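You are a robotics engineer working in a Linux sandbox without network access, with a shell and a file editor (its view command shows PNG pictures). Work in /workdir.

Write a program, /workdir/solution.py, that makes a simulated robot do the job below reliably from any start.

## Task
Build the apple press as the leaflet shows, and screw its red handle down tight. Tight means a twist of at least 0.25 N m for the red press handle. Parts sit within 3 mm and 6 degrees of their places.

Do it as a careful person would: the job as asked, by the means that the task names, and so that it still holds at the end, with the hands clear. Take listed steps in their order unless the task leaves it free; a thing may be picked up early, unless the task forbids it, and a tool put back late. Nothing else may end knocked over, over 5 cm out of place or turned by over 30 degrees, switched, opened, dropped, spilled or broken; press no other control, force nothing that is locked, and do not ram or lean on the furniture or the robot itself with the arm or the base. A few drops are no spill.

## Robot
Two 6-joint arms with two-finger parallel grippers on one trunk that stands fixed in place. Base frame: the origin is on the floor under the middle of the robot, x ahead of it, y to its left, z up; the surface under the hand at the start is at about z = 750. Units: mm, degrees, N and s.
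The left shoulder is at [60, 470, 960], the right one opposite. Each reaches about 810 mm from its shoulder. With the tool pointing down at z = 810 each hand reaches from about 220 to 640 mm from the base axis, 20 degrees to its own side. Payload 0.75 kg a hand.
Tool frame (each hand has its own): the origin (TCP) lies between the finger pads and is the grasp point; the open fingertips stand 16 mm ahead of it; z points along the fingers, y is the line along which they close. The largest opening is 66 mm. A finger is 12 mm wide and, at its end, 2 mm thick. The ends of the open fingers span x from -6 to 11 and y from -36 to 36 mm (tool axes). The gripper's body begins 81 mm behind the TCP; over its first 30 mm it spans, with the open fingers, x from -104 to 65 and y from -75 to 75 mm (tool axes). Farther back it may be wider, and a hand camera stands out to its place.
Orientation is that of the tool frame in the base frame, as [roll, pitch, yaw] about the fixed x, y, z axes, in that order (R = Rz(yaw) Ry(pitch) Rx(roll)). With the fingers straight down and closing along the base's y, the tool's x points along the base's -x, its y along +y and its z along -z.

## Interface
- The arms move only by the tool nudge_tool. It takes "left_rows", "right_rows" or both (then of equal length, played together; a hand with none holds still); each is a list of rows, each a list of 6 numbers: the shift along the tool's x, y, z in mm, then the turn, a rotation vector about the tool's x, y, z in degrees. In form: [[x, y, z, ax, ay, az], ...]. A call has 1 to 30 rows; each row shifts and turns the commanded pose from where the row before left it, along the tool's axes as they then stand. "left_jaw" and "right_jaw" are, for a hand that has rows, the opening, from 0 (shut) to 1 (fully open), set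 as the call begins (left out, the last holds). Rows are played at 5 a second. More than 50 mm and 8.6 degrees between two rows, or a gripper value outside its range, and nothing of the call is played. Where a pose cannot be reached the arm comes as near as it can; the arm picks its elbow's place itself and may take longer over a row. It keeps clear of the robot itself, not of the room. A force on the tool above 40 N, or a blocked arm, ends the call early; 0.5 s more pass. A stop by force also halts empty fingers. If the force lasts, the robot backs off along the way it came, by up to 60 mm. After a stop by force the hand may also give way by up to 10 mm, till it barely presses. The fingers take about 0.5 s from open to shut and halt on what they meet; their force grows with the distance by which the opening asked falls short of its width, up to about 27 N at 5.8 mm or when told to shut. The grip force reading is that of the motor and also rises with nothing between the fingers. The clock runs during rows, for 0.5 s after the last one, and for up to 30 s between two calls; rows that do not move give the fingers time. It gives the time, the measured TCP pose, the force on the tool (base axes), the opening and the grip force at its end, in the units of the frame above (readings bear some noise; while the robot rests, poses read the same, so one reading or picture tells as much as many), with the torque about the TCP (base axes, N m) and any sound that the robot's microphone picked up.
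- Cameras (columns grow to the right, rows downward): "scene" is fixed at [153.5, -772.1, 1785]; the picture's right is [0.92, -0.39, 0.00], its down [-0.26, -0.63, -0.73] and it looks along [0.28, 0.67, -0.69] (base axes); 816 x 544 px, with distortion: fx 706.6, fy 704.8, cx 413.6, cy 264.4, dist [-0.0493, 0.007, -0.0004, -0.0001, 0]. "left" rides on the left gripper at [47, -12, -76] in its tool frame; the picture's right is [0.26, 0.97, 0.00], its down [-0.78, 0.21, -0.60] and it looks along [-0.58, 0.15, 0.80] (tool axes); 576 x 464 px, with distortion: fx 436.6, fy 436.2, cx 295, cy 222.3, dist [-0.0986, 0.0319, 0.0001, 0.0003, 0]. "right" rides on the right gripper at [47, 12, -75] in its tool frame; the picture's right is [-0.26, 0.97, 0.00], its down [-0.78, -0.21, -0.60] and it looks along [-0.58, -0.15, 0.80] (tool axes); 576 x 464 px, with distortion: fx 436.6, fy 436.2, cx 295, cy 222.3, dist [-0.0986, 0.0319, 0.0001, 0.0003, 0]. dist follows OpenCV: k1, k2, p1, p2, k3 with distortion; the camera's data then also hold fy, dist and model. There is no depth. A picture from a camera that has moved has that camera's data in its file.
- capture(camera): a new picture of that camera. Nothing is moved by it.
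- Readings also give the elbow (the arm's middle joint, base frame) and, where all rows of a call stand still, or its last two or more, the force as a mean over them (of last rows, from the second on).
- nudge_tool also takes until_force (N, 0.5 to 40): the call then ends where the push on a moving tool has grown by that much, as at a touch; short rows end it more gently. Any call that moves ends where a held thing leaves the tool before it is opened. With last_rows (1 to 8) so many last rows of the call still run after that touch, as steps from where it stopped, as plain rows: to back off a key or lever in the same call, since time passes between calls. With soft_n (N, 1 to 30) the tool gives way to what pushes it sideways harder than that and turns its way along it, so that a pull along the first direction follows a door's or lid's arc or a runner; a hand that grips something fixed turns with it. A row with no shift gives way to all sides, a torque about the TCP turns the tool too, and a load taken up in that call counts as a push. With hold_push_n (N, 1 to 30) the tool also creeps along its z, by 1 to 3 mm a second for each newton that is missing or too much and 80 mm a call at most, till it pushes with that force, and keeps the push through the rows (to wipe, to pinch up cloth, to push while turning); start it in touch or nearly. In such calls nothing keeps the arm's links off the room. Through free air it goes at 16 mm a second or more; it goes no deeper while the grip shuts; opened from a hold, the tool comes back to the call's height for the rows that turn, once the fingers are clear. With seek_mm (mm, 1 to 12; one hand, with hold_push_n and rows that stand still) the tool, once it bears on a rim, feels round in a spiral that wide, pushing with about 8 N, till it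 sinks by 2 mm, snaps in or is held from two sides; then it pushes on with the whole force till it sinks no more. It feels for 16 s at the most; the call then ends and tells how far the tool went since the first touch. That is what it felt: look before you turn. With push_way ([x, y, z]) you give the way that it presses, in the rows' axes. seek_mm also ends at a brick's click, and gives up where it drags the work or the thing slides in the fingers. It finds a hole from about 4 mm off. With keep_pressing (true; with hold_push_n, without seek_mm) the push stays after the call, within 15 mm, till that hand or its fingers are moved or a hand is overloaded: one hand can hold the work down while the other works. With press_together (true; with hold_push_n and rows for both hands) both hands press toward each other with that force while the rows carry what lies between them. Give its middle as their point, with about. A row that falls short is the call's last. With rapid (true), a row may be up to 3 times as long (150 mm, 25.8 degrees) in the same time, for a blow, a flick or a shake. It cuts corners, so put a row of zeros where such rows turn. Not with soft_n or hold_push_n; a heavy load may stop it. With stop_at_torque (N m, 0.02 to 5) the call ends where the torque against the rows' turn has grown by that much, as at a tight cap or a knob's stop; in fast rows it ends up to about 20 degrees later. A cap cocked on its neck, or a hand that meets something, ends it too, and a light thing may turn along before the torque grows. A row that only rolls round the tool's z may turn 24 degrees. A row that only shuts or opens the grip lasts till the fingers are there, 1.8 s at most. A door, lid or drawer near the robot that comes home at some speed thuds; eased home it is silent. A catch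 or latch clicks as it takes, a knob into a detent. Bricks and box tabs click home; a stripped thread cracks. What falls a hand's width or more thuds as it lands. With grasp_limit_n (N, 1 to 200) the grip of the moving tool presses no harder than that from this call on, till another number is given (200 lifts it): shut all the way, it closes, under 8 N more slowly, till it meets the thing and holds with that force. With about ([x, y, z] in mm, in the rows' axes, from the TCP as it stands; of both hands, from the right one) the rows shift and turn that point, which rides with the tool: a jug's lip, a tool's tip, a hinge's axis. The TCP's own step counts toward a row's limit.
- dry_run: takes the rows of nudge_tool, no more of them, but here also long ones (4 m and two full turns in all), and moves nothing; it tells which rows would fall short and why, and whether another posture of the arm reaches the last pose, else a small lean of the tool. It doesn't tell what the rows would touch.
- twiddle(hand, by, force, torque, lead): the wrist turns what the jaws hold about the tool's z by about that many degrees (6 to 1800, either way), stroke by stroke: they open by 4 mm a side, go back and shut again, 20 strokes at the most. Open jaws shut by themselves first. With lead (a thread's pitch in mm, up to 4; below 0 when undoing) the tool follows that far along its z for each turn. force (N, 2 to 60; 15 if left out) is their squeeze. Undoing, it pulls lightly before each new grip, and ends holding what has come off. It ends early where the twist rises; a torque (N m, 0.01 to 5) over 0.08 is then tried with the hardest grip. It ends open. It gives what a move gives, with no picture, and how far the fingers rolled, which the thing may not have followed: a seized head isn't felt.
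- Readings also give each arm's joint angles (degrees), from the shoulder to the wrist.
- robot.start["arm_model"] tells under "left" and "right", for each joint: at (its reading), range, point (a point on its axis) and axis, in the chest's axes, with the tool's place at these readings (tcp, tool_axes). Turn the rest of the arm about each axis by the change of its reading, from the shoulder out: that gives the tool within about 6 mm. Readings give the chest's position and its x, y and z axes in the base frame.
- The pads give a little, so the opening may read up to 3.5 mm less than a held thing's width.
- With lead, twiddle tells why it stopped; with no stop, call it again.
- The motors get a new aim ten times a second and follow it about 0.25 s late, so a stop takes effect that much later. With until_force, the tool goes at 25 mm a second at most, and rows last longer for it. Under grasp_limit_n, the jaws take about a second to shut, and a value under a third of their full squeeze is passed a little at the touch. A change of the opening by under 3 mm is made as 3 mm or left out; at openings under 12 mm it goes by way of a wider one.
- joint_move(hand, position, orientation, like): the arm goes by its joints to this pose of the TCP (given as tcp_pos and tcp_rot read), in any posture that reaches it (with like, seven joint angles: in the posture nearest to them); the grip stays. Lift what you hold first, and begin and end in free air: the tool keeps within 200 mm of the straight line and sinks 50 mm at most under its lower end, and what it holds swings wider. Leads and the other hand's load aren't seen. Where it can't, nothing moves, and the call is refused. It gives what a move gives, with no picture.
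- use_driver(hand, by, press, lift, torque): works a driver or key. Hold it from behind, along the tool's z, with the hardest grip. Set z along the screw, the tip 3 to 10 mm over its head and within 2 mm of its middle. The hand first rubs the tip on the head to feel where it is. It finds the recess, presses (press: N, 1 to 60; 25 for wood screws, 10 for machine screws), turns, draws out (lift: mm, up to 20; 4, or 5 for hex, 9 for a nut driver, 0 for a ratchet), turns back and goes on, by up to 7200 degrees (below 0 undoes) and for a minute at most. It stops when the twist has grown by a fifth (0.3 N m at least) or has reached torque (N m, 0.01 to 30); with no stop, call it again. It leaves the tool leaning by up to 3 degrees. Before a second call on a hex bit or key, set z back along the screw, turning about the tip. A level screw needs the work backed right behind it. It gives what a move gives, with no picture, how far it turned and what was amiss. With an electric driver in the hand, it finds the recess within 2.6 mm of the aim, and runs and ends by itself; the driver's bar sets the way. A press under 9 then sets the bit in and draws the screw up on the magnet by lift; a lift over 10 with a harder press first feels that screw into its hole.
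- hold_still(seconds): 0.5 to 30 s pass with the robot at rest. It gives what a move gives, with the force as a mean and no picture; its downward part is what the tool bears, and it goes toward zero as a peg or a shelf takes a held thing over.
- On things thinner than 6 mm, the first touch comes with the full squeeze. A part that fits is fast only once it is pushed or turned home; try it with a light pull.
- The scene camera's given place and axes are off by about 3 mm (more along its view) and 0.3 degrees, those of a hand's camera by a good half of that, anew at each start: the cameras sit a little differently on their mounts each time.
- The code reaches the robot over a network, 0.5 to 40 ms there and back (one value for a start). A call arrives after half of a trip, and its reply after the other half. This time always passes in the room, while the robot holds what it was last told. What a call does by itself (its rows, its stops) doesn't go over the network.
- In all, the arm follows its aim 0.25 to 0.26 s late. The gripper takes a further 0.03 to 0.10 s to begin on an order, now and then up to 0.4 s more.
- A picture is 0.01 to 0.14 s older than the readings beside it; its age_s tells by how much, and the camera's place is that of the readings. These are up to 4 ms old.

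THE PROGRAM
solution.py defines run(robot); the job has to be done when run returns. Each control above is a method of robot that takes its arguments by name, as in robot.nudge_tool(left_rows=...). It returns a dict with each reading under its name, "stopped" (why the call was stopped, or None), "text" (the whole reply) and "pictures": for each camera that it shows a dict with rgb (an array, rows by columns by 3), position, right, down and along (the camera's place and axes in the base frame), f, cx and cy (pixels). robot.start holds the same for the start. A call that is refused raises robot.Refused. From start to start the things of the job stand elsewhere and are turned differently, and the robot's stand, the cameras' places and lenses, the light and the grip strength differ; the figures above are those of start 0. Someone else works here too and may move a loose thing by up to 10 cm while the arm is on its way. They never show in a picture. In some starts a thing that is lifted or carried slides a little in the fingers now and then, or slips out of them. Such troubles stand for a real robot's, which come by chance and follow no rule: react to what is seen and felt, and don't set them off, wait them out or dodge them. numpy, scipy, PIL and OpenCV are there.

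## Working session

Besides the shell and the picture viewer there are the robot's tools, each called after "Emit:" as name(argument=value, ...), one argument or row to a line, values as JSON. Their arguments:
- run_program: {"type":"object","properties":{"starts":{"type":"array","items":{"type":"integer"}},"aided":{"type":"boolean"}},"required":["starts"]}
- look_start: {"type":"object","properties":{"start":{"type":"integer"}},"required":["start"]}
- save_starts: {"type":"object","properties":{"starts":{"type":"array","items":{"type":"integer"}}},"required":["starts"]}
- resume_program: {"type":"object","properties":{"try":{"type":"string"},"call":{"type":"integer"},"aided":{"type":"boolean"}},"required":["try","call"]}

Start 0 reads:
t: 0.0
left_tcp_pos: [384.2, 329.7, 1070.4]
left_tcp_rot: [179.7, -0.7, 179.9]
left_wrist_force: [-0.2, 0.3, -0.2]
left_wrist_torque: [0.01, 0.03, 0.05]
left_gripper_width: 65.9
left_grip_force: 0.1
left_joint angles: [23.4, -0.7, 0.0, 88.9, 0.1, 92.6, 23.2]
left_elbow: [111.3, 448.1, 1261.2]
right_tcp_pos: [351.5, -27.9, 1020.3]
right_tcp_rot: [-179.1, -0.6, -179.7]
right_wrist_force: [0.6, -1.4, 0.3]
right_wrist_torque: [0.01, -0.01, -0.01]
right_gripper_width: 65.9
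right_grip_force: 0.1
right_joint angles: [56.6, 41.2, 0.0, 34.6, 0.1, 105.2, 56.3]
right_elbow: [194.0, -267.8, 1147.1]
chest position: [-0.0, -0.2, 959.9]
chest axes: [[1.0, 0.0, 0.0], [0.0, 1.0, 0.0], [0.0, 0.0, 1.0]]
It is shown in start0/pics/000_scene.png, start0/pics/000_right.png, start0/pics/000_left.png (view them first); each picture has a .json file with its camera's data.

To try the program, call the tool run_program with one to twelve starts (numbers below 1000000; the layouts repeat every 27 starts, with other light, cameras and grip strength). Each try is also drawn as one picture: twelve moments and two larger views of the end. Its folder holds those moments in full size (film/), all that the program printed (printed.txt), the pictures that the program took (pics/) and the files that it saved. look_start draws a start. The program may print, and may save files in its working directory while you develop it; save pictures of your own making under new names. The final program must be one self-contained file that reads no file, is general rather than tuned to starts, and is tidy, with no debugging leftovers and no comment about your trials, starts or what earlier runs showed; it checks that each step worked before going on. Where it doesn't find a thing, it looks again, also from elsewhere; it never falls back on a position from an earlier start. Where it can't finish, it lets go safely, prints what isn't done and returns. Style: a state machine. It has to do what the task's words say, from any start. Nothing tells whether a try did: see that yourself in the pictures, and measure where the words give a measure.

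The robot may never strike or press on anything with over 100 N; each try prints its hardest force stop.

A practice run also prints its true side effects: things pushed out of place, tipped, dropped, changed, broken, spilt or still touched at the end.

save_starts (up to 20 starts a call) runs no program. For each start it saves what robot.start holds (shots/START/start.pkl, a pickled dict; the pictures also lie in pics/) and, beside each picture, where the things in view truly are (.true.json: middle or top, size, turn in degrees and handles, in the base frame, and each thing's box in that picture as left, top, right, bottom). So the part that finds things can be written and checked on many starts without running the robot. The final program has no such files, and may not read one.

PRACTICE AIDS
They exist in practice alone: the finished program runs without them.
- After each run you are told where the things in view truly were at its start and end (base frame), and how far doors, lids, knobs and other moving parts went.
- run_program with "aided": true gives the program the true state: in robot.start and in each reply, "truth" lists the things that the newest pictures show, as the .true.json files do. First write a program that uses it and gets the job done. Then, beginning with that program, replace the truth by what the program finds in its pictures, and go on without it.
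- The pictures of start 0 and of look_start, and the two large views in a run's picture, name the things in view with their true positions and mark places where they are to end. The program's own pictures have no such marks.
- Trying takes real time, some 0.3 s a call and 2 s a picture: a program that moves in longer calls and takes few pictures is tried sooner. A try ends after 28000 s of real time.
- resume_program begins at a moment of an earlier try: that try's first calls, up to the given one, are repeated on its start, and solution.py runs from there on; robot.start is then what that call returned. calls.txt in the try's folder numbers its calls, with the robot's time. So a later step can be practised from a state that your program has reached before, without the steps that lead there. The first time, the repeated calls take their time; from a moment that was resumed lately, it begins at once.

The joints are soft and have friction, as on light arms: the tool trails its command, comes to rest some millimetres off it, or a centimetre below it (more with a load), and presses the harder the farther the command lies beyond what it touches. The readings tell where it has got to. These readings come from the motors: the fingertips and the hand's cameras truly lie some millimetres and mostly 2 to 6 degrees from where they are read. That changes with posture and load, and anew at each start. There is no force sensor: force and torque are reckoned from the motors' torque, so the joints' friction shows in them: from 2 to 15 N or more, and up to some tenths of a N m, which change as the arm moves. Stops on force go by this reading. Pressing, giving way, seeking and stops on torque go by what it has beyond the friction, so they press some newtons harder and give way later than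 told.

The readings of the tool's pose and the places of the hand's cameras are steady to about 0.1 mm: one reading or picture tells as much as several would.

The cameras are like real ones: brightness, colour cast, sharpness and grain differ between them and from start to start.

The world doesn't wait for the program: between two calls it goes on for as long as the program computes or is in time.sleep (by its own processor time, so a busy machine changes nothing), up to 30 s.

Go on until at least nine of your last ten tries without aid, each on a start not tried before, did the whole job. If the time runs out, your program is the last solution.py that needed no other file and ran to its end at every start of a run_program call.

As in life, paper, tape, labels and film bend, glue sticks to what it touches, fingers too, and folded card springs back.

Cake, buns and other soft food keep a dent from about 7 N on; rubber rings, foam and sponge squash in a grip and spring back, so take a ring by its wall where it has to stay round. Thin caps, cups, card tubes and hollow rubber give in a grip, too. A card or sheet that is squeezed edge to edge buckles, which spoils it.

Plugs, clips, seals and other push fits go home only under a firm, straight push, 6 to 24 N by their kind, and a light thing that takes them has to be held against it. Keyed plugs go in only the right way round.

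```bash
cd /workdir; ls -laR . | head -50; cat start0/pics/*.json; nproc; free -g; python3 -c "import cv2, scipy, numpy; print(cv2.__version__, scipy.__version__, numpy.__version__)"
```

```text
.:
total 16
drwxr-xr-x  4 agent agent 4096 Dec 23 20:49 .
drwxr-xr-x 22 root  root  4096 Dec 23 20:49 ..
drwxr-xr-x  2 agent agent 4096 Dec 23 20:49 pics
drwxr-xr-x  3 agent agent 4096 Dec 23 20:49 start0

./pics:
total 8
drwxr-xr-x 2 agent agent 4096 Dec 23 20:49 .
drwxr-xr-x 4 agent agent 4096 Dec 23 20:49 ..

./start0:
total 12
drwxr-xr-x 3 agent agent 4096 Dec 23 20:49 .
drwxr-xr-x 4 agent agent 4096 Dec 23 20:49 ..
drwxr-xr-x 2 agent agent 4096 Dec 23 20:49 pics

./start0/pics:
total 1336
drwxr-xr-x 2 agent agent   4096 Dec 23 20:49 .
drwxr-xr-x 3 agent agent   4096 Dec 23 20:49 ..
-rw-r--r-- 1 agent agent    271 Jan  1  1970 000_left.json
-rw-r--r-- 1 agent agent 262785 Jan  1  1970 000_left.png
-rw-r--r-- 1 agent agent    276 Jan  1  1970 000_right.json
-rw-r--r-- 1 agent agent 382322 Jan  1  1970 000_right.png
-rw-r--r-- 1 agent agent    275 Jan  1  1970 000_scene.json
-rw-r--r-- 1 agent agent 696189 Jan  1  1970 000_scene.png
{"position": [337.5, 316.6, 1146.3], "right": [-0.2546, 0.967, 0.0069], "down": [0.7827, 0.202, 0.5887], "along": [0.568, 0.1553, -0.8082], "f": 436.6, "cx": 295.0, "cy": 222.3, "fy": 436.2, "dist": [-0.0986, 0.0319, 0.0001, 0.0003, 0], "model": "radial", "age_s": 0.028}{"position": [304.7, -14.1, 1095.5], "right": [0.2513, 0.9677, -0.0175], "down": [0.7822, -0.1924, 0.5926], "along": [0.5701, -0.1627, -0.8053], "f": 436.6, "cx": 295.0, "cy": 222.3, "fy": 436.2, "dist": [-0.0986, 0.0319, 0.0001, 0.0003, 0], "model": "radial", "age_s": 0.029}{"position": [153.5, -772.1, 1785.0], "right": [0.9226, -0.3858, 0.0], "down": [-0.2646, -0.6329, -0.7276], "along":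 [0.2807, 0.6713, -0.686], "f": 706.6, "cx": 413.6, "cy": 264.4, "fy": 704.8, "dist": [-0.0493, 0.007, -0.0004, -0.0001, 0], "model": "radial", "age_s": 0.115}2
               total        used        free      shared  buff/cache   available
Mem:               3           0           3           0           0           3
Swap:              0           0           0
4.12.0 1.16.1 2.3.5
```

View /workdir/start0/pics/000_scene.png

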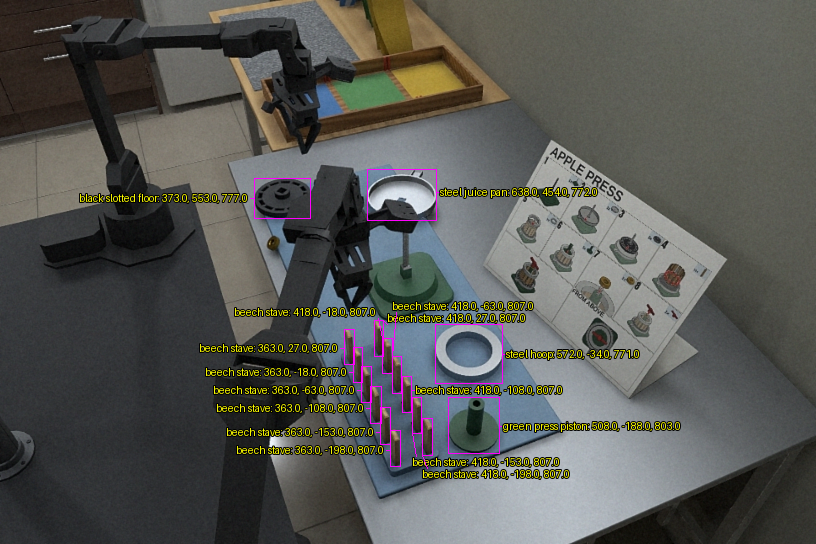

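View /workdir/start0/pics/000_right.png

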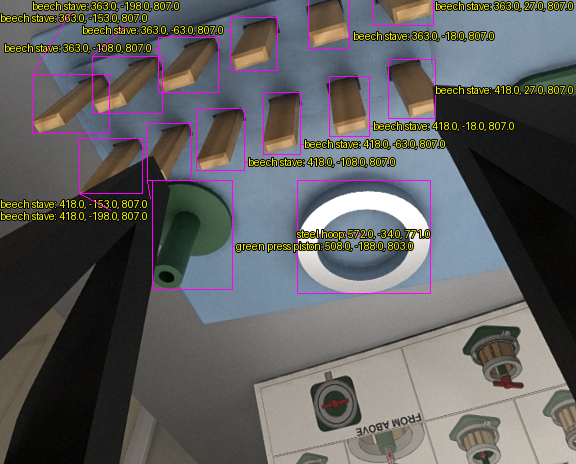

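View /workdir/start0/pics/000_left.png

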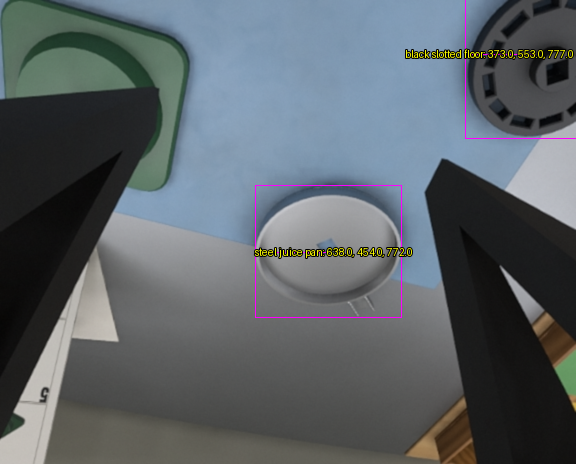

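Emit:
save_starts(
  starts=[0,1,2,3,4,5,6,7,8,9,10,11,12,13,14,15,16,17,18,19],
)

```text
shots/0: start.pkl, pics/000_scene.true.json, pics/000_right.true.json, pics/000_left.true.json
shots/1: start.pkl, pics/000_scene.true.json, pics/000_right.true.json, pics/000_left.true.json
shots/2: start.pkl, pics/000_scene.true.json, pics/000_right.true.json, pics/000_left.true.json
shots/3: start.pkl, pics/000_scene.true.json, pics/000_right.true.json, pics/000_left.true.json
shots/4: start.pkl, pics/000_scene.true.json, pics/000_right.true.json, pics/000_left.true.json
shots/5: start.pkl, pics/000_scene.true.json, pics/000_right.true.json, pics/000_left.true.json
shots/6: start.pkl, pics/000_scene.true.json, pics/000_right.true.json, pics/000_left.true.json
shots/7: start.pkl, pics/000_scene.true.json, pics/000_right.true.json, pics/000_left.true.json
shots/8: start.pkl, pics/000_scene.true.json, pics/000_right.true.json, pics/000_left.true.json
shots/9: start.pkl, pics/000_scene.true.json, pics/000_right.true.json, pics/000_left.true.json
shots/10: start.pkl, pics/000_scene.true.json, pics/000_right.true.json, pics/000_left.true.json
shots/11: start.pkl, pics/000_scene.true.json, pics/000_right.true.json, pics/000_left.true.json
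shots/12: start.pkl, pics/000_scene.true.json, pics/000_right.true.json, pics/000_left.true.json
shots/13: start.pkl, pics/000_scene.true.json, pics/000_right.true.json, pics/000_left.true.json
shots/14: start.pkl, pics/000_scene.true.json, pics/000_right.true.json, pics/000_left.true.json
shots/15: start.pkl, pics/000_scene.true.json, pics/000_right.true.json, pics/000_left.true.json
shots/16: start.pkl, pics/000_scene.true.json, pics/000_right.true.json, pics/000_left.true.json
shots/17: start.pkl, pics/000_scene.true.json, pics/000_right.true.json, pics/000_left.true.json
shots/18: start.pkl, pics/000_scene.true.json, pics/000_right.true.json, pics/000_left.true.json
shots/19: start.pkl, pics/000_scene.true.json, pics/000_right.true.json, pics/000_left.true.json
```

Emit:
look_start(
  start=1,
)

```text
t: 0.0
left_tcp_pos: [348.1, 318.8, 1035.5]
left_tcp_rot: [179.5, -0.7, 179.9]
left_wrist_force: [-0.6, 0.4, -0.8]
left_wrist_torque: [-0.01, -0.02, -0.02]
left_gripper_width: 66.1
left_grip_force: 0.0
left_joint angles: [27.8, -5.6, 0.0, 101.2, -0.1, 85.3, 27.6]
left_elbow: [86.0, 456.1, 1263.9]
right_tcp_pos: [350.4, -35.0, 980.1]
right_tcp_rot: [-179.2, -0.5, -179.8]
right_wrist_force: [0.5, 0.5, 0.1]
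right_wrist_torque: [-0.03, 0.0, -0.04]
right_gripper_width: 66.1
right_grip_force: 0.1
right_joint angles: [56.3, 36.7, 0.0, 50.5, 0.0, 93.9, 56.0]
right_elbow: [186.1, -280.9, 1164.8]
chest position: [-0.0, 0.0, 960.0]
chest axes: [[1.0, 0.0, 0.0], [0.0, 1.0, 0.0], [0.0, 0.0, 1.0]]
pictures: runs/002_start1/pics/000_scene.png, runs/002_start1/pics/000_right.png, runs/002_start1/pics/000_left.png
```

Emit:
save_starts(
  starts=[20,21,22,23,24,25,26,27,28,29,30,31,32,33,34,35,36,37,38,39],
)

```text
shots/20: start.pkl, pics/000_scene.true.json, pics/000_right.true.json, pics/000_left.true.json
shots/21: start.pkl, pics/000_scene.true.json, pics/000_right.true.json, pics/000_left.true.json
shots/22: start.pkl, pics/000_scene.true.json, pics/000_right.true.json, pics/000_left.true.json
shots/23: start.pkl, pics/000_scene.true.json, pics/000_right.true.json, pics/000_left.true.json
shots/24: start.pkl, pics/000_scene.true.json, pics/000_right.true.json, pics/000_left.true.json
shots/25: start.pkl, pics/000_scene.true.json, pics/000_right.true.json, pics/000_left.true.json
shots/26: start.pkl, pics/000_scene.true.json, pics/000_right.true.json, pics/000_left.true.json
shots/27: start.pkl, pics/000_scene.true.json, pics/000_right.true.json, pics/000_left.true.json
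shots/28: start.pkl, pics/000_scene.true.json, pics/000_right.true.json, pics/000_left.true.json
shots/29: start.pkl, pics/000_scene.true.json, pics/000_right.true.json, pics/000_left.true.json
shots/30: start.pkl, pics/000_scene.true.json, pics/000_right.true.json, pics/000_left.true.json
shots/31: start.pkl, pics/000_scene.true.json, pics/000_right.true.json, pics/000_left.true.json
shots/32: start.pkl, pics/000_scene.true.json, pics/000_right.true.json, pics/000_left.true.json
shots/33: start.pkl, pics/000_scene.true.json, pics/000_right.true.json, pics/000_left.true.json
shots/34: start.pkl, pics/000_scene.true.json, pics/000_right.true.json, pics/000_left.true.json
shots/35: start.pkl, pics/000_scene.true.json, pics/000_right.true.json, pics/000_left.true.json
shots/36: start.pkl, pics/000_scene.true.json, pics/000_right.true.json, pics/000_left.true.json
shots/37: start.pkl, pics/000_scene.true.json, pics/000_right.true.json, pics/000_left.true.json
shots/38: start.pkl, pics/000_scene.true.json, pics/000_right.true.json, pics/000_left.true.json
shots/39: start.pkl, pics/000_scene.true.json, pics/000_right.true.json, pics/000_left.true.json
```

```bash
cd /workdir; ls shots/0 shots/0/pics; cat shots/0/pics/000_scene.true.json; echo; python3 -c "
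import pickle
s=pickle.load(open('shots/0/start.pkl','rb'))
for k,v in s.items():
    if k=='pictures':
        for c,p in v.items(): print(c,{a:(b if a!='rgb' else b.shape) for a,b in p.items()})
    else: print(k,repr(v))
"
```

```text
shots/0:
pics
start.pkl

shots/0/pics:
000_left.json
000_left.png
000_left.true.json
000_right.json
000_right.png
000_right.true.json
000_scene.json
000_scene.png
000_scene.true.json
{"time_s": 0.0, "things": [{"name": "steel juice pan", "centre": [638.0, 454.0, 772.0], "size": [160.0, 188.0, 20.0], "yaw": 136.0, "tilt": 0, "foot_top_z": [762.0, 782.0], "box": [367, 169, 436, 220]}, {"name": "black slotted floor", "centre": [373.0, 553.0, 777.0], "size": [132.0, 132.0, 30.0], "yaw": 38.0, "tilt": 0, "foot_top_z": [762.0, 792.0], "box": [254, 178, 310, 218]}, {"name": "beech stave", "centre": [363.0, 27.0, 807.0], "size": [8.0, 20.0, 90.0], "yaw": 0.0, "tilt": 0, "foot_top_z": [762.0, 852.0], "box": [344, 329, 354, 364]}, {"name": "beech stave", "centre": [363.0, -18.0, 807.0], "size": [8.0, 20.0, 90.0], "yaw": 0.0, "tilt": 0, "foot_top_z": [762.0, 852.0], "box": [353, 347, 362, 382]}, {"name": "beech stave", "centre": [363.0, -63.0, 807.0], "size": [8.0, 20.0, 90.0], "yaw": 0.0, "tilt": 0, "foot_top_z": [762.0, 852.0], "box": [361, 366, 371, 402]}, {"name": "beech stave", "centre": [363.0, -108.0, 807.0], "size": [8.0, 20.0, 90.0], "yaw": 0.0, "tilt": 0, "foot_top_z": [762.0, 852.0], "box": [370, 386, 381, 423]}, {"name": "beech stave", "centre": [363.0, -153.0, 807.0], "size": [8.0, 20.0, 90.0], "yaw": 0.0, "tilt": 0, "foot_top_z": [762.0, 852.0], "box": [380, 407, 390, 444]}, {"name": "beech stave", "centre": [363.0, -198.0, 807.0], "size": [8.0, 20.0, 90.0], "yaw": 0.0, "tilt": 0, "foot_top_z": [762.0, 852.0], "box": [390, 430, 400,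 466]}, {"name": "beech stave", "centre": [418.0, 27.0, 807.0], "size": [8.0, 20.0, 90.0], "yaw": 0.0, "tilt": 0, "foot_top_z": [762.0, 852.0], "box": [374, 320, 383, 356]}, {"name": "beech stave", "centre": [418.0, -18.0, 807.0], "size": [8.0, 20.0, 90.0], "yaw": 0.0, "tilt": 0, "foot_top_z": [762.0, 852.0], "box": [382, 338, 392, 373]}, {"name": "beech stave", "centre": [418.0, -63.0, 807.0], "size": [8.0, 20.0, 90.0], "yaw": 0.0, "tilt": 0, "foot_top_z": [762.0, 852.0], "box": [392, 356, 401, 393]}, {"name": "beech stave", "centre": [418.0, -108.0, 807.0], "size": [8.0, 20.0, 90.0], "yaw": 0.0, "tilt": 0, "foot_top_z": [762.0, 852.0], "box": [402, 376, 411, 412]}, {"name": "beech stave", "centre": [418.0, -153.0, 807.0], "size": [8.0, 20.0, 90.0], "yaw": 0.0, "tilt": 0, "foot_top_z": [762.0, 852.0], "box": [412, 397, 421, 433]}, {"name": "beech stave", "centre": [418.0, -198.0, 807.0], "size": [8.0, 20.0, 90.0], "yaw": 0.0, "tilt": 0, "foot_top_z": [762.0, 852.0], "box": [422, 418, 432, 455]}, {"name": "steel hoop", "centre": [572.0, -34.0, 771.0], "size": [124.0, 124.0, 19.0], "yaw": 60.0, "tilt": 0, "foot_top_z": [762.0, 781.0], "box": [435, 324, 502, 383]}, {"name": "green press piston", "centre": [508.0, -188.0, 803.0], "size": [84.0, 84.0, 82.0], "yaw": -165.0, "tilt": 0, "foot_top_z": [762.0, 844.0], "box": [448, 397, 499, 453]}]}
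stopped None
text 't: 0.0\nleft_tcp_pos: [384.2, 329.7, 1070.4]\nleft_tcp_rot: [179.7, -0.7, 179.9]\nleft_wrist_force: [-0.2, 0.3, -0.2]\nleft_wrist_torque: [0.01, 0.03, 0.05]\nleft_gripper_width: 65.9\nleft_grip_force: 0.1\nleft_joint angles: [23.4, -0.7, 0.0, 88.9, 0.1, 92.6, 23.2]\nleft_elbow: [111.3, 448.1, 1261.2]\nright_tcp_pos: [351.5, -27.9, 1020.3]\nright_tcp_rot: [-179.1, -0.6, -179.7]\nright_wrist_force: [0.6, -1.4, 0.3]\nright_wrist_torque: [0.01, -0.01, -0.01]\nright_gripper_width: 65.9\nright_grip_force: 0.1\nright_joint angles: [56.6, 41.2, 0.0, 34.6, 0.1, 105.2, 56.3]\nright_elbow: [194.0, -267.8, 1147.1]\nchest position: [-0.0, -0.2, 959.9]\nchest axes: [[1.0, 0.0, 0.0], [0.0, 1.0, 0.0], [0.0, 0.0, 1.0]]'
t 0.0
left_tcp_pos [384.2, 329.7, 1070.4]
left_tcp_rot [179.7, -0.7, 179.9]
left_wrist_force [-0.2, 0.3, -0.2]
left_wrist_torque [0.01, 0.03, 0.05]
left_gripper_width 65.9
left_grip_force 0.1
left_joint angles [23.4, -0.7, 0.0, 88.9, 0.1, 92.6, 23.2]
left_elbow [111.3, 448.1, 1261.2]
right_tcp_pos [351.5, -27.9, 1020.3]
right_tcp_rot [-179.1, -0.6, -179.7]
right_wrist_force [0.6, -1.4, 0.3]
right_wrist_torque [0.01, -0.01, -0.01]
right_gripper_width 65.9
right_grip_force 0.1
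right_joint angles [56.6, 41.2, 0.0, 34.6, 0.1, 105.2, 56.3]
right_elbow [194.0, -267.8, 1147.1]
chest position [-0.0, -0.2, 959.9]
chest axes [[1.0, 0.0, 0.0], [0.0, 1.0, 0.0], [0.0, 0.0, 1.0]]
scene {'position': array([ 153.5, -772.1, 1785. ]), 'right': array([ 0.9226, -0.3858,  0.    ]), 'down': array([-0.2646, -0.6329, -0.7276]), 'along': array([ 0.2807,  0.6713, -0.686 ]), 'f': 706.6, 'cx': 413.6, 'cy': 264.4, 'fy': 704.8, 'dist': array([-0.0493,  0.007 , -0.0004, -0.0001,  0.    ]), 'model': 'radial', 'age_s': 0.115, 'rgb': (544, 816, 3)}
right {'position': array([ 304.7,  -14.1, 1095.5]), 'right': array([ 0.2513,  0.9677, -0.0175]), 'down': array([ 0.7822, -0.1924,  0.5926]), 'along': array([ 0.5701, -0.1627, -0.8053]), 'f': 436.6, 'cx': 295.0, 'cy': 222.3, 'fy': 436.2, 'dist': array([-0.0986,  0.0319,  0.0001,  0.0003,  0.    ]), 'model': 'radial', 'age_s': 0.029, 'rgb': (464, 576, 3)}
left {'position': array([ 337.5,  316.6, 1146.3]), 'right': array([-0.2546,  0.967 ,  0.0069]), 'down': array([0.7827, 0.202 , 0.5887]), 'along': array([ 0.568 ,  0.1553, -0.8082]), 'f': 436.6, 'cx': 295.0, 'cy': 222.3, 'fy': 436.2, 'dist': array([-0.0986,  0.0319,  0.0001,  0.0003,  0.    ]), 'model': 'radial', 'age_s': 0.028, 'rgb': (464, 576, 3)}
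arm_model {'left': {'at': [23.37, -0.68, 0.0, 88.87, 0.06, 92.62, 23.25], 'range': [[-175.0, 175.0], [-104.0, 70.0], [0.0, 0.0], [2.0, 178.0], [-175.0, 175.0], [-105.0, 126.0], [-175.0, 175.0]], 'point': [[60.0, 470.0, -48.0], [60.0, 470.0, 0.0], [60.0, 470.0, 0.0], [111.4, 447.8, 300.7], [294.9, 368.5, 307.0], [386.7, 328.8, 310.2], [385.2, 329.3, 205.4]], 'axis': [[0.0, 0.0, -1.0], [0.3967, 0.918, 0.0], [0.0, 0.0, 0.0], [0.3967, 0.918, 0.0], [-0.9175, 0.3965, -0.0316], [0.3967, 0.918, -0.001], [0.0134, -0.0047, 0.9999]], 'slides': [False, False, False, False, False, False, False], 'tcp': [384.1, 329.8, 110.4], 'tool_axes': [[-0.9999, 0.0013, 0.0126], [0.0014, 1.0, 0.0047], [-0.0126, 0.0047, -0.9999]]}, 'right': {'at': [56.57, 41.2, 0.0, 34.65, 0.07, 105.24, 56.28], 'range': [[-175.0, 175.0], [-104.0, 70.0], [0.0, 0.0], [2.0, 178.0], [-175.0, 175.0], [-105.0, 126.0], [-175.0, 175.0]], 'point': [[60.0, -470.0, -48.1], [60.0, -470.0, 0.0], [60.0, -470.0, 0.0], [193.5, -267.7, 186.5], [300.4, -105.8, 235.4], [353.8, -24.9, 259.9], [352.6, -26.5, 155.1]], 'axis': [[0.0, 0.0, 1.0], [-0.8346, 0.5509, 0.0], [0.0, 0.0, 0.0], [-0.8346, 0.5509, 0.0], [0.5341, 0.8093, 0.2446], [-0.8348, 0.5506, 0.0012], [-0.0114, -0.0151, -0.9998]], 'slides': [False, False, False, False, False, False, False], 'tcp': [351.6, -27.9, 60.2], 'tool_axes': [[-0.9999, -0.0046, 0.0107], [-0.0047, 0.9999, -0.015], [-0.0106, -0.0151, -0.9998]]}}
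```

View /workdir/runs/002_start1/pics/000_scene.png

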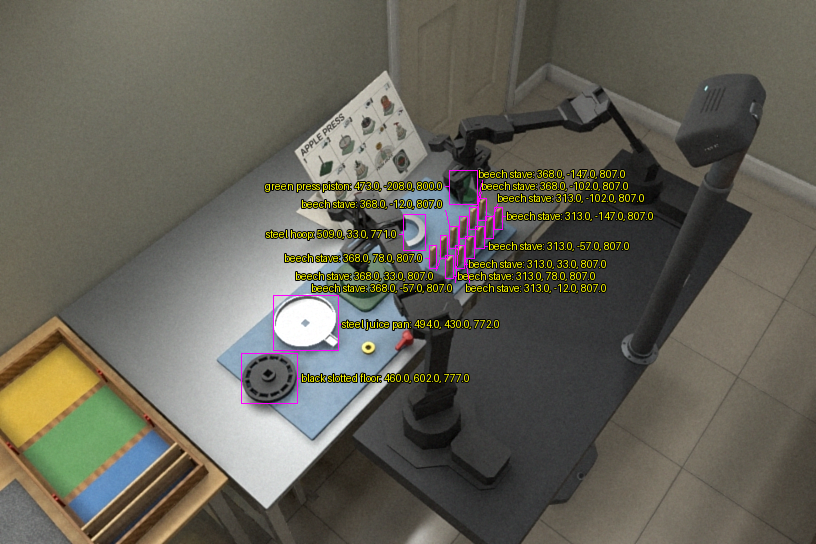

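```bash
cd /workdir; mkdir -p v; cat > mont.py <<'E'
import sys,cv2,numpy as np
def mont(files,cols,out,scale=1,labels=None):
    ims=[]
    for i,f in enumerate(files):
        im=cv2.imread(f) if isinstance(f,str) else f.copy()
        if scale!=1: im=cv2.resize(im,None,fx=scale,fy=scale,interpolation=cv2.INTER_AREA if scale<1 else cv2.INTER_CUBIC)
        if labels: cv2.putText(im,str(labels[i]),(4,16),0,0.55,(0,255,255),2)
        ims.append(im)
    h=max(i.shape[0] for i in ims); w=max(i.shape[1] for i in ims)
    rows=(len(ims)+cols-1)//cols
    M=np.zeros((rows*h,cols*w,3),np.uint8)
    for k,im in enumerate(ims):
        M[k//cols*h:k//cols*h+im.shape[0],k%cols*w:k%cols*w+im.shape[1]]=im
    cv2.imwrite(out,M)
E
python3 -c "
from mont import *
for a in range(3):
    r=range(a*9,a*9+9)
    mont([f'shots/{i}/pics/000_scene.png' for i in r],3,f'v/sc{a}.png',0.8,list(r))
import json,pickle,glob
for i in range(40):
    s=pickle.load(open(f'shots/{i}/start.pkl','rb'))
    th={}
    st=[]
    for c in ['scene','left','right']:
        for t in json.load(open(f'shots/{i}/pics/000_{c}.true.json'))['things']:
            if 'stave' in t['name']:
                if t['centre'] not in st: st.append(t['centre']); sz=t['size'],t['yaw']
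            else: th[t['name']]=t
    st=np.array(st)
    print(i,s['pictures']['scene']['position'],len(st),st.min(0),st.max(0),sz)
    if i<6 or 27<=i<29:
      for n,t in th.items(): print('    ',n,t['centre'],t['size'],t['yaw'],t['foot_top_z'],{k:v for k,v in t.items() if k not in ['name','centre','size','yaw','foot_top_z','box','tilt']})
"
```

```text
0 [ 153.5 -772.1 1785. ] 12 [ 363. -198.  807.] [418.  27. 807.] ([8.0, 20.0, 90.0], 0.0)
     steel juice pan [638.0, 454.0, 772.0] [160.0, 188.0, 20.0] 136.0 [762.0, 782.0] {}
     black slotted floor [373.0, 553.0, 777.0] [132.0, 132.0, 30.0] 38.0 [762.0, 792.0] {}
     steel hoop [572.0, -34.0, 771.0] [124.0, 124.0, 19.0] 60.0 [762.0, 781.0] {}
     green press piston [508.0, -188.0, 803.0] [84.0, 84.0, 82.0] -165.0 [762.0, 844.0] {}
1 [-356.9 1022.  2297.1] 12 [ 313. -147.  807.] [368.  78. 807.] ([8.0, 20.0, 90.0], 0.0)
     steel juice pan [494.0, 430.0, 772.0] [160.0, 188.0, 20.0] -90.0 [762.0, 782.0] {}
     black slotted floor [460.0, 602.0, 777.0] [132.0, 132.0, 30.0] -177.0 [762.0, 792.0] {}
     steel hoop [509.0, 33.0, 771.0] [124.0, 124.0, 19.0] -8.0 [762.0, 781.0] {}
     green press piston [473.0, -208.0, 800.0] [84.0, 84.0, 82.0] 7.0 [748.0, 851.0] {}
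2 [ 387.1 -684.6 1430.9] 12 [ 363. -197.  807.] [418.  28. 807.] ([8.0, 20.0, 90.0], 0.0)
     steel juice pan [612.0, 459.0, 772.0] [160.0, 188.0, 20.0] -108.0 [762.0, 782.0] {}
     black slotted floor [386.0, 516.0, 777.0] [132.0, 132.0, 30.0] 156.0 [762.0, 792.0] {}
     steel hoop [510.0, -40.0, 771.0] [124.0, 124.0, 19.0] 83.0 [762.0, 781.0] {}
     green press piston [550.0, -190.0, 803.0] [84.0, 84.0, 82.0] -153.0 [762.0, 844.0] {}
3 [ 214.4 -600.2 1611.8] 12 [ 313. -298.  807.] [368. -73. 807.] ([8.0, 20.0, 90.0], 0.0)
     steel juice pan [494.0, 280.0, 772.0] [160.0, 188.0, 20.0] -90.0 [762.0, 782.0] {}
     black slotted floor [419.0, 486.0, 777.0] [132.0, 132.0, 30.0] 158.0 [762.0, 792.0] {}
     steel hoop [518.0, -100.0, 771.0] [124.0, 124.0, 19.0] -90.0 [762.0, 781.0] {}
     green press piston [462.0, -327.0, 803.0] [84.0, 84.0, 82.0] 8.0 [762.0, 844.0] {}
4 [ 261.1 -419.1 1716.6] 12 [ 363. -148.  807.] [418.  77. 807.] ([8.0, 20.0, 90.0], 0.0)
     steel juice pan [570.0, 438.0, 772.0] [160.0, 188.0, 20.0] -16.0 [762.0, 782.0] {}
     black slotted floor [408.0, 658.0, 776.0] [132.0, 132.0, 30.0] -158.0 [747.0, 805.0] {}
     steel hoop [542.0, -10.0, 771.0] [124.0, 124.0, 19.0] -54.0 [762.0, 781.0] {}
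     green press piston [513.0, -182.0, 803.0] [84.0, 84.0, 82.0] -159.0 [762.0, 844.0] {}
5 [  78.9  873.4 1465.2] 12 [ 363. -197.  807.] [418.  28. 807.] ([8.0, 20.0, 90.0], 0.0)
     steel juice pan [610.0, 395.0, 772.0] [160.0, 188.0, 20.0] 13.0 [762.0, 782.0] {}
     black slotted floor [392.0, 437.0, 777.0] [132.0, 132.0, 30.0] 28.0 [762.0, 792.0] {}
     steel hoop [568.0, 0.0, 771.0] [124.0, 124.0, 19.0] -90.0 [762.0, 781.0] {}
     green press piston [613.0, -158.0, 803.0] [84.0, 84.0, 82.0] 77.0 [762.0, 844.0] {}
6 [ 314.5 -858.4 1671.2] 12 [ 363. -197.  807.] [418.  28. 807.] ([8.0, 20.0, 90.0], 0.0)
7 [ 314.6 -612.4 1978.4] 12 [ 413. -148.  807.] [468.  77. 807.] ([8.0, 20.0, 90.0], 0.0)
8 [ 439.5 -704.9 1445. ] 12 [ 363. -197.  807.] [418.  28. 807.] ([8.0, 20.0, 90.0], 0.0)
9 [ -50.2 -725.9 2243.4] 12 [ 363. -197.  807.] [418.  28. 807.] ([8.0, 20.0, 90.0], 0.0)
10 [ 171.5  916.9 1547. ] 12 [ 363. -198.  807.] [418.  27. 807.] ([8.0, 20.0, 90.0], 0.0)
11 [ 163.  -636.6 1495.2] 12 [ 363. -298.  807.] [418. -73. 807.] ([8.0, 20.0, 90.0], 0.0)
12 [ -45.4 -258.1 1740.8] 12 [ 313. -198.  807.] [368.  27. 807.] ([8.0, 20.0, 90.0], 0.0)
13 [ -93.1  392.6 1746.9] 12 [ 313. -247.  807.] [368. -22. 807.] ([8.0, 20.0, 90.0], 0.0)
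14 [ 235.9 1002.4 1481.1] 12 [ 363. -198.  807.] [418.  27. 807.] ([8.0, 20.0, 90.0], 0.0)
15 [ 155.1 -421.1 1659.4] 12 [ 413. -247.  807.] [468. -22. 807.] ([8.0, 20.0, 90.0], 0.0)
16 [-122.9 -251.8 1663.5] 12 [ 363. -298.  807.] [418. -73. 807.] ([8.0, 20.0, 90.0], 0.0)
17 [  55.7 1049.9 1758.4] 12 [ 363. -298.  807.] [418. -73. 807.] ([8.0, 20.0, 90.0], 0.0)
18 [ 324.4  925.8 1408.6] 12 [ 313. -248.  807.] [368. -23. 807.] ([8.0, 20.0, 90.0], 0.0)
19 [  -1.7 1085.7 1534.5] 12 [ 363. -198.  807.] [418.  27. 807.] ([8.0, 20.0, 90.0], 0.0)
20 [ 262.5 -589.6 1566.3] 12 [ 363. -248.  807.] [418. -23. 807.] ([8.0, 20.0, 90.0], 0.0)
21 [-136.6 -707.7 2280.2] 12 [ 413. -247.  807.] [468. -22. 807.] ([8.0, 20.0, 90.0], 0.0)
22 [ 351.1 -783.2 1411.5] 12 [ 363. -298.  807.] [418. -73. 807.] ([8.0, 20.0, 90.0], 0.0)
23 [  119.  -1146.9  1991.1] 12 [ 363. -198.  807.] [418.  27. 807.] ([8.0, 20.0, 90.0], 0.0)
24 [ 240.5 -474.3 1731.7] 12 [ 313. -247.  807.] [368. -22. 807.] ([8.0, 20.0, 90.0], 0.0)
25 [-278.5  835.4 1864.3] 12 [ 313. -247.  807.] [368. -22. 807.] ([8.0, 20.0, 90.0], 0.0)
26 [  -4.8 1177.  1589.7] 12 [ 363. -248.  807.] [418. -23. 807.] ([8.0, 20.0, 90.0], 0.0)
27 [ 208.2 -601.2 1431.7] 12 [ 363. -198.  807.] [418.  27. 807.] ([8.0, 20.0, 90.0], 0.0)
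     steel juice pan [638.0, 454.0, 772.0] [160.0, 188.0, 20.0] 136.0 [762.0, 782.0] {}
     black slotted floor [373.0, 553.0, 777.0] [132.0, 132.0, 30.0] 38.0 [762.0, 792.0] {}
     steel hoop [572.0, -34.0, 771.0] [124.0, 124.0, 19.0] 60.0 [762.0, 781.0] {}
     green press piston [508.0, -188.0, 803.0] [84.0, 84.0, 82.0] -165.0 [762.0, 844.0] {}
28 [   5.7 -255.6 1741.9] 12 [ 313. -147.  807.] [368.  78. 807.] ([8.0, 20.0, 90.0], 0.0)
     steel juice pan [494.0, 430.0, 772.0] [160.0, 188.0, 20.0] -90.0 [762.0, 782.0] {}
     black slotted floor [460.0, 602.0, 777.0] [132.0, 132.0, 30.0] -177.0 [762.0, 792.0] {}
     steel hoop [509.0, 33.0, 771.0] [124.0, 124.0, 19.0] -8.0 [762.0, 781.0] {}
     green press piston [473.0, -208.0, 800.0] [84.0, 84.0, 82.0] 7.0 [748.0, 851.0] {}
29 [-147.6  802.7 1988. ] 12 [ 363. -198.  807.] [418.  27. 807.] ([8.0, 20.0, 90.0], 0.0)
30 [ 137.8 -700.5 1458.2] 12 [ 313. -298.  807.] [368. -73. 807.] ([8.0, 20.0, 90.0], 0.0)
31 [  60.9 -681.  1906.5] 12 [ 363. -147.  807.] [418.  78. 807.] ([8.0, 20.0, 90.0], 0.0)
32 [  -22.5 -1037.2  2094.3] 12 [ 363. -198.  807.] [418.  27. 807.] ([8.0, 20.0, 90.0], 0.0)
33 [ 325.8 -504.7 1559.9] 12 [ 363. -198.  807.] [418.  27. 807.] ([8.0, 20.0, 90.0], 0.0)
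34 [ -56.3  994.9 1448.7] 12 [ 413. -148.  807.] [468.  77. 807.] ([8.0, 20.0, 90.0], 0.0)
35 [-208.8  600.3 1474.2] 12 [ 363. -197.  807.] [418.  28. 807.] ([8.0, 20.0, 90.0], 0.0)
36 [ 276.3 -372.3 1643.1] 12 [ 363. -198.  807.] [418.  27. 807.] ([8.0, 20.0, 90.0], 0.0)
37 [  13.3  915.6 1453.2] 12 [ 363. -198.  807.] [418.  27. 807.] ([8.0, 20.0, 90.0], 0.0)
38 [   5.1  863.8 1862.6] 12 [ 363. -297.  807.] [418. -72. 807.] ([8.0, 20.0, 90.0], 0.0)
39 [ -77.8 -348.1 1663.3] 12 [ 313. -198.  807.] [368.  27. 807.] ([8.0, 20.0, 90.0], 0.0)
```

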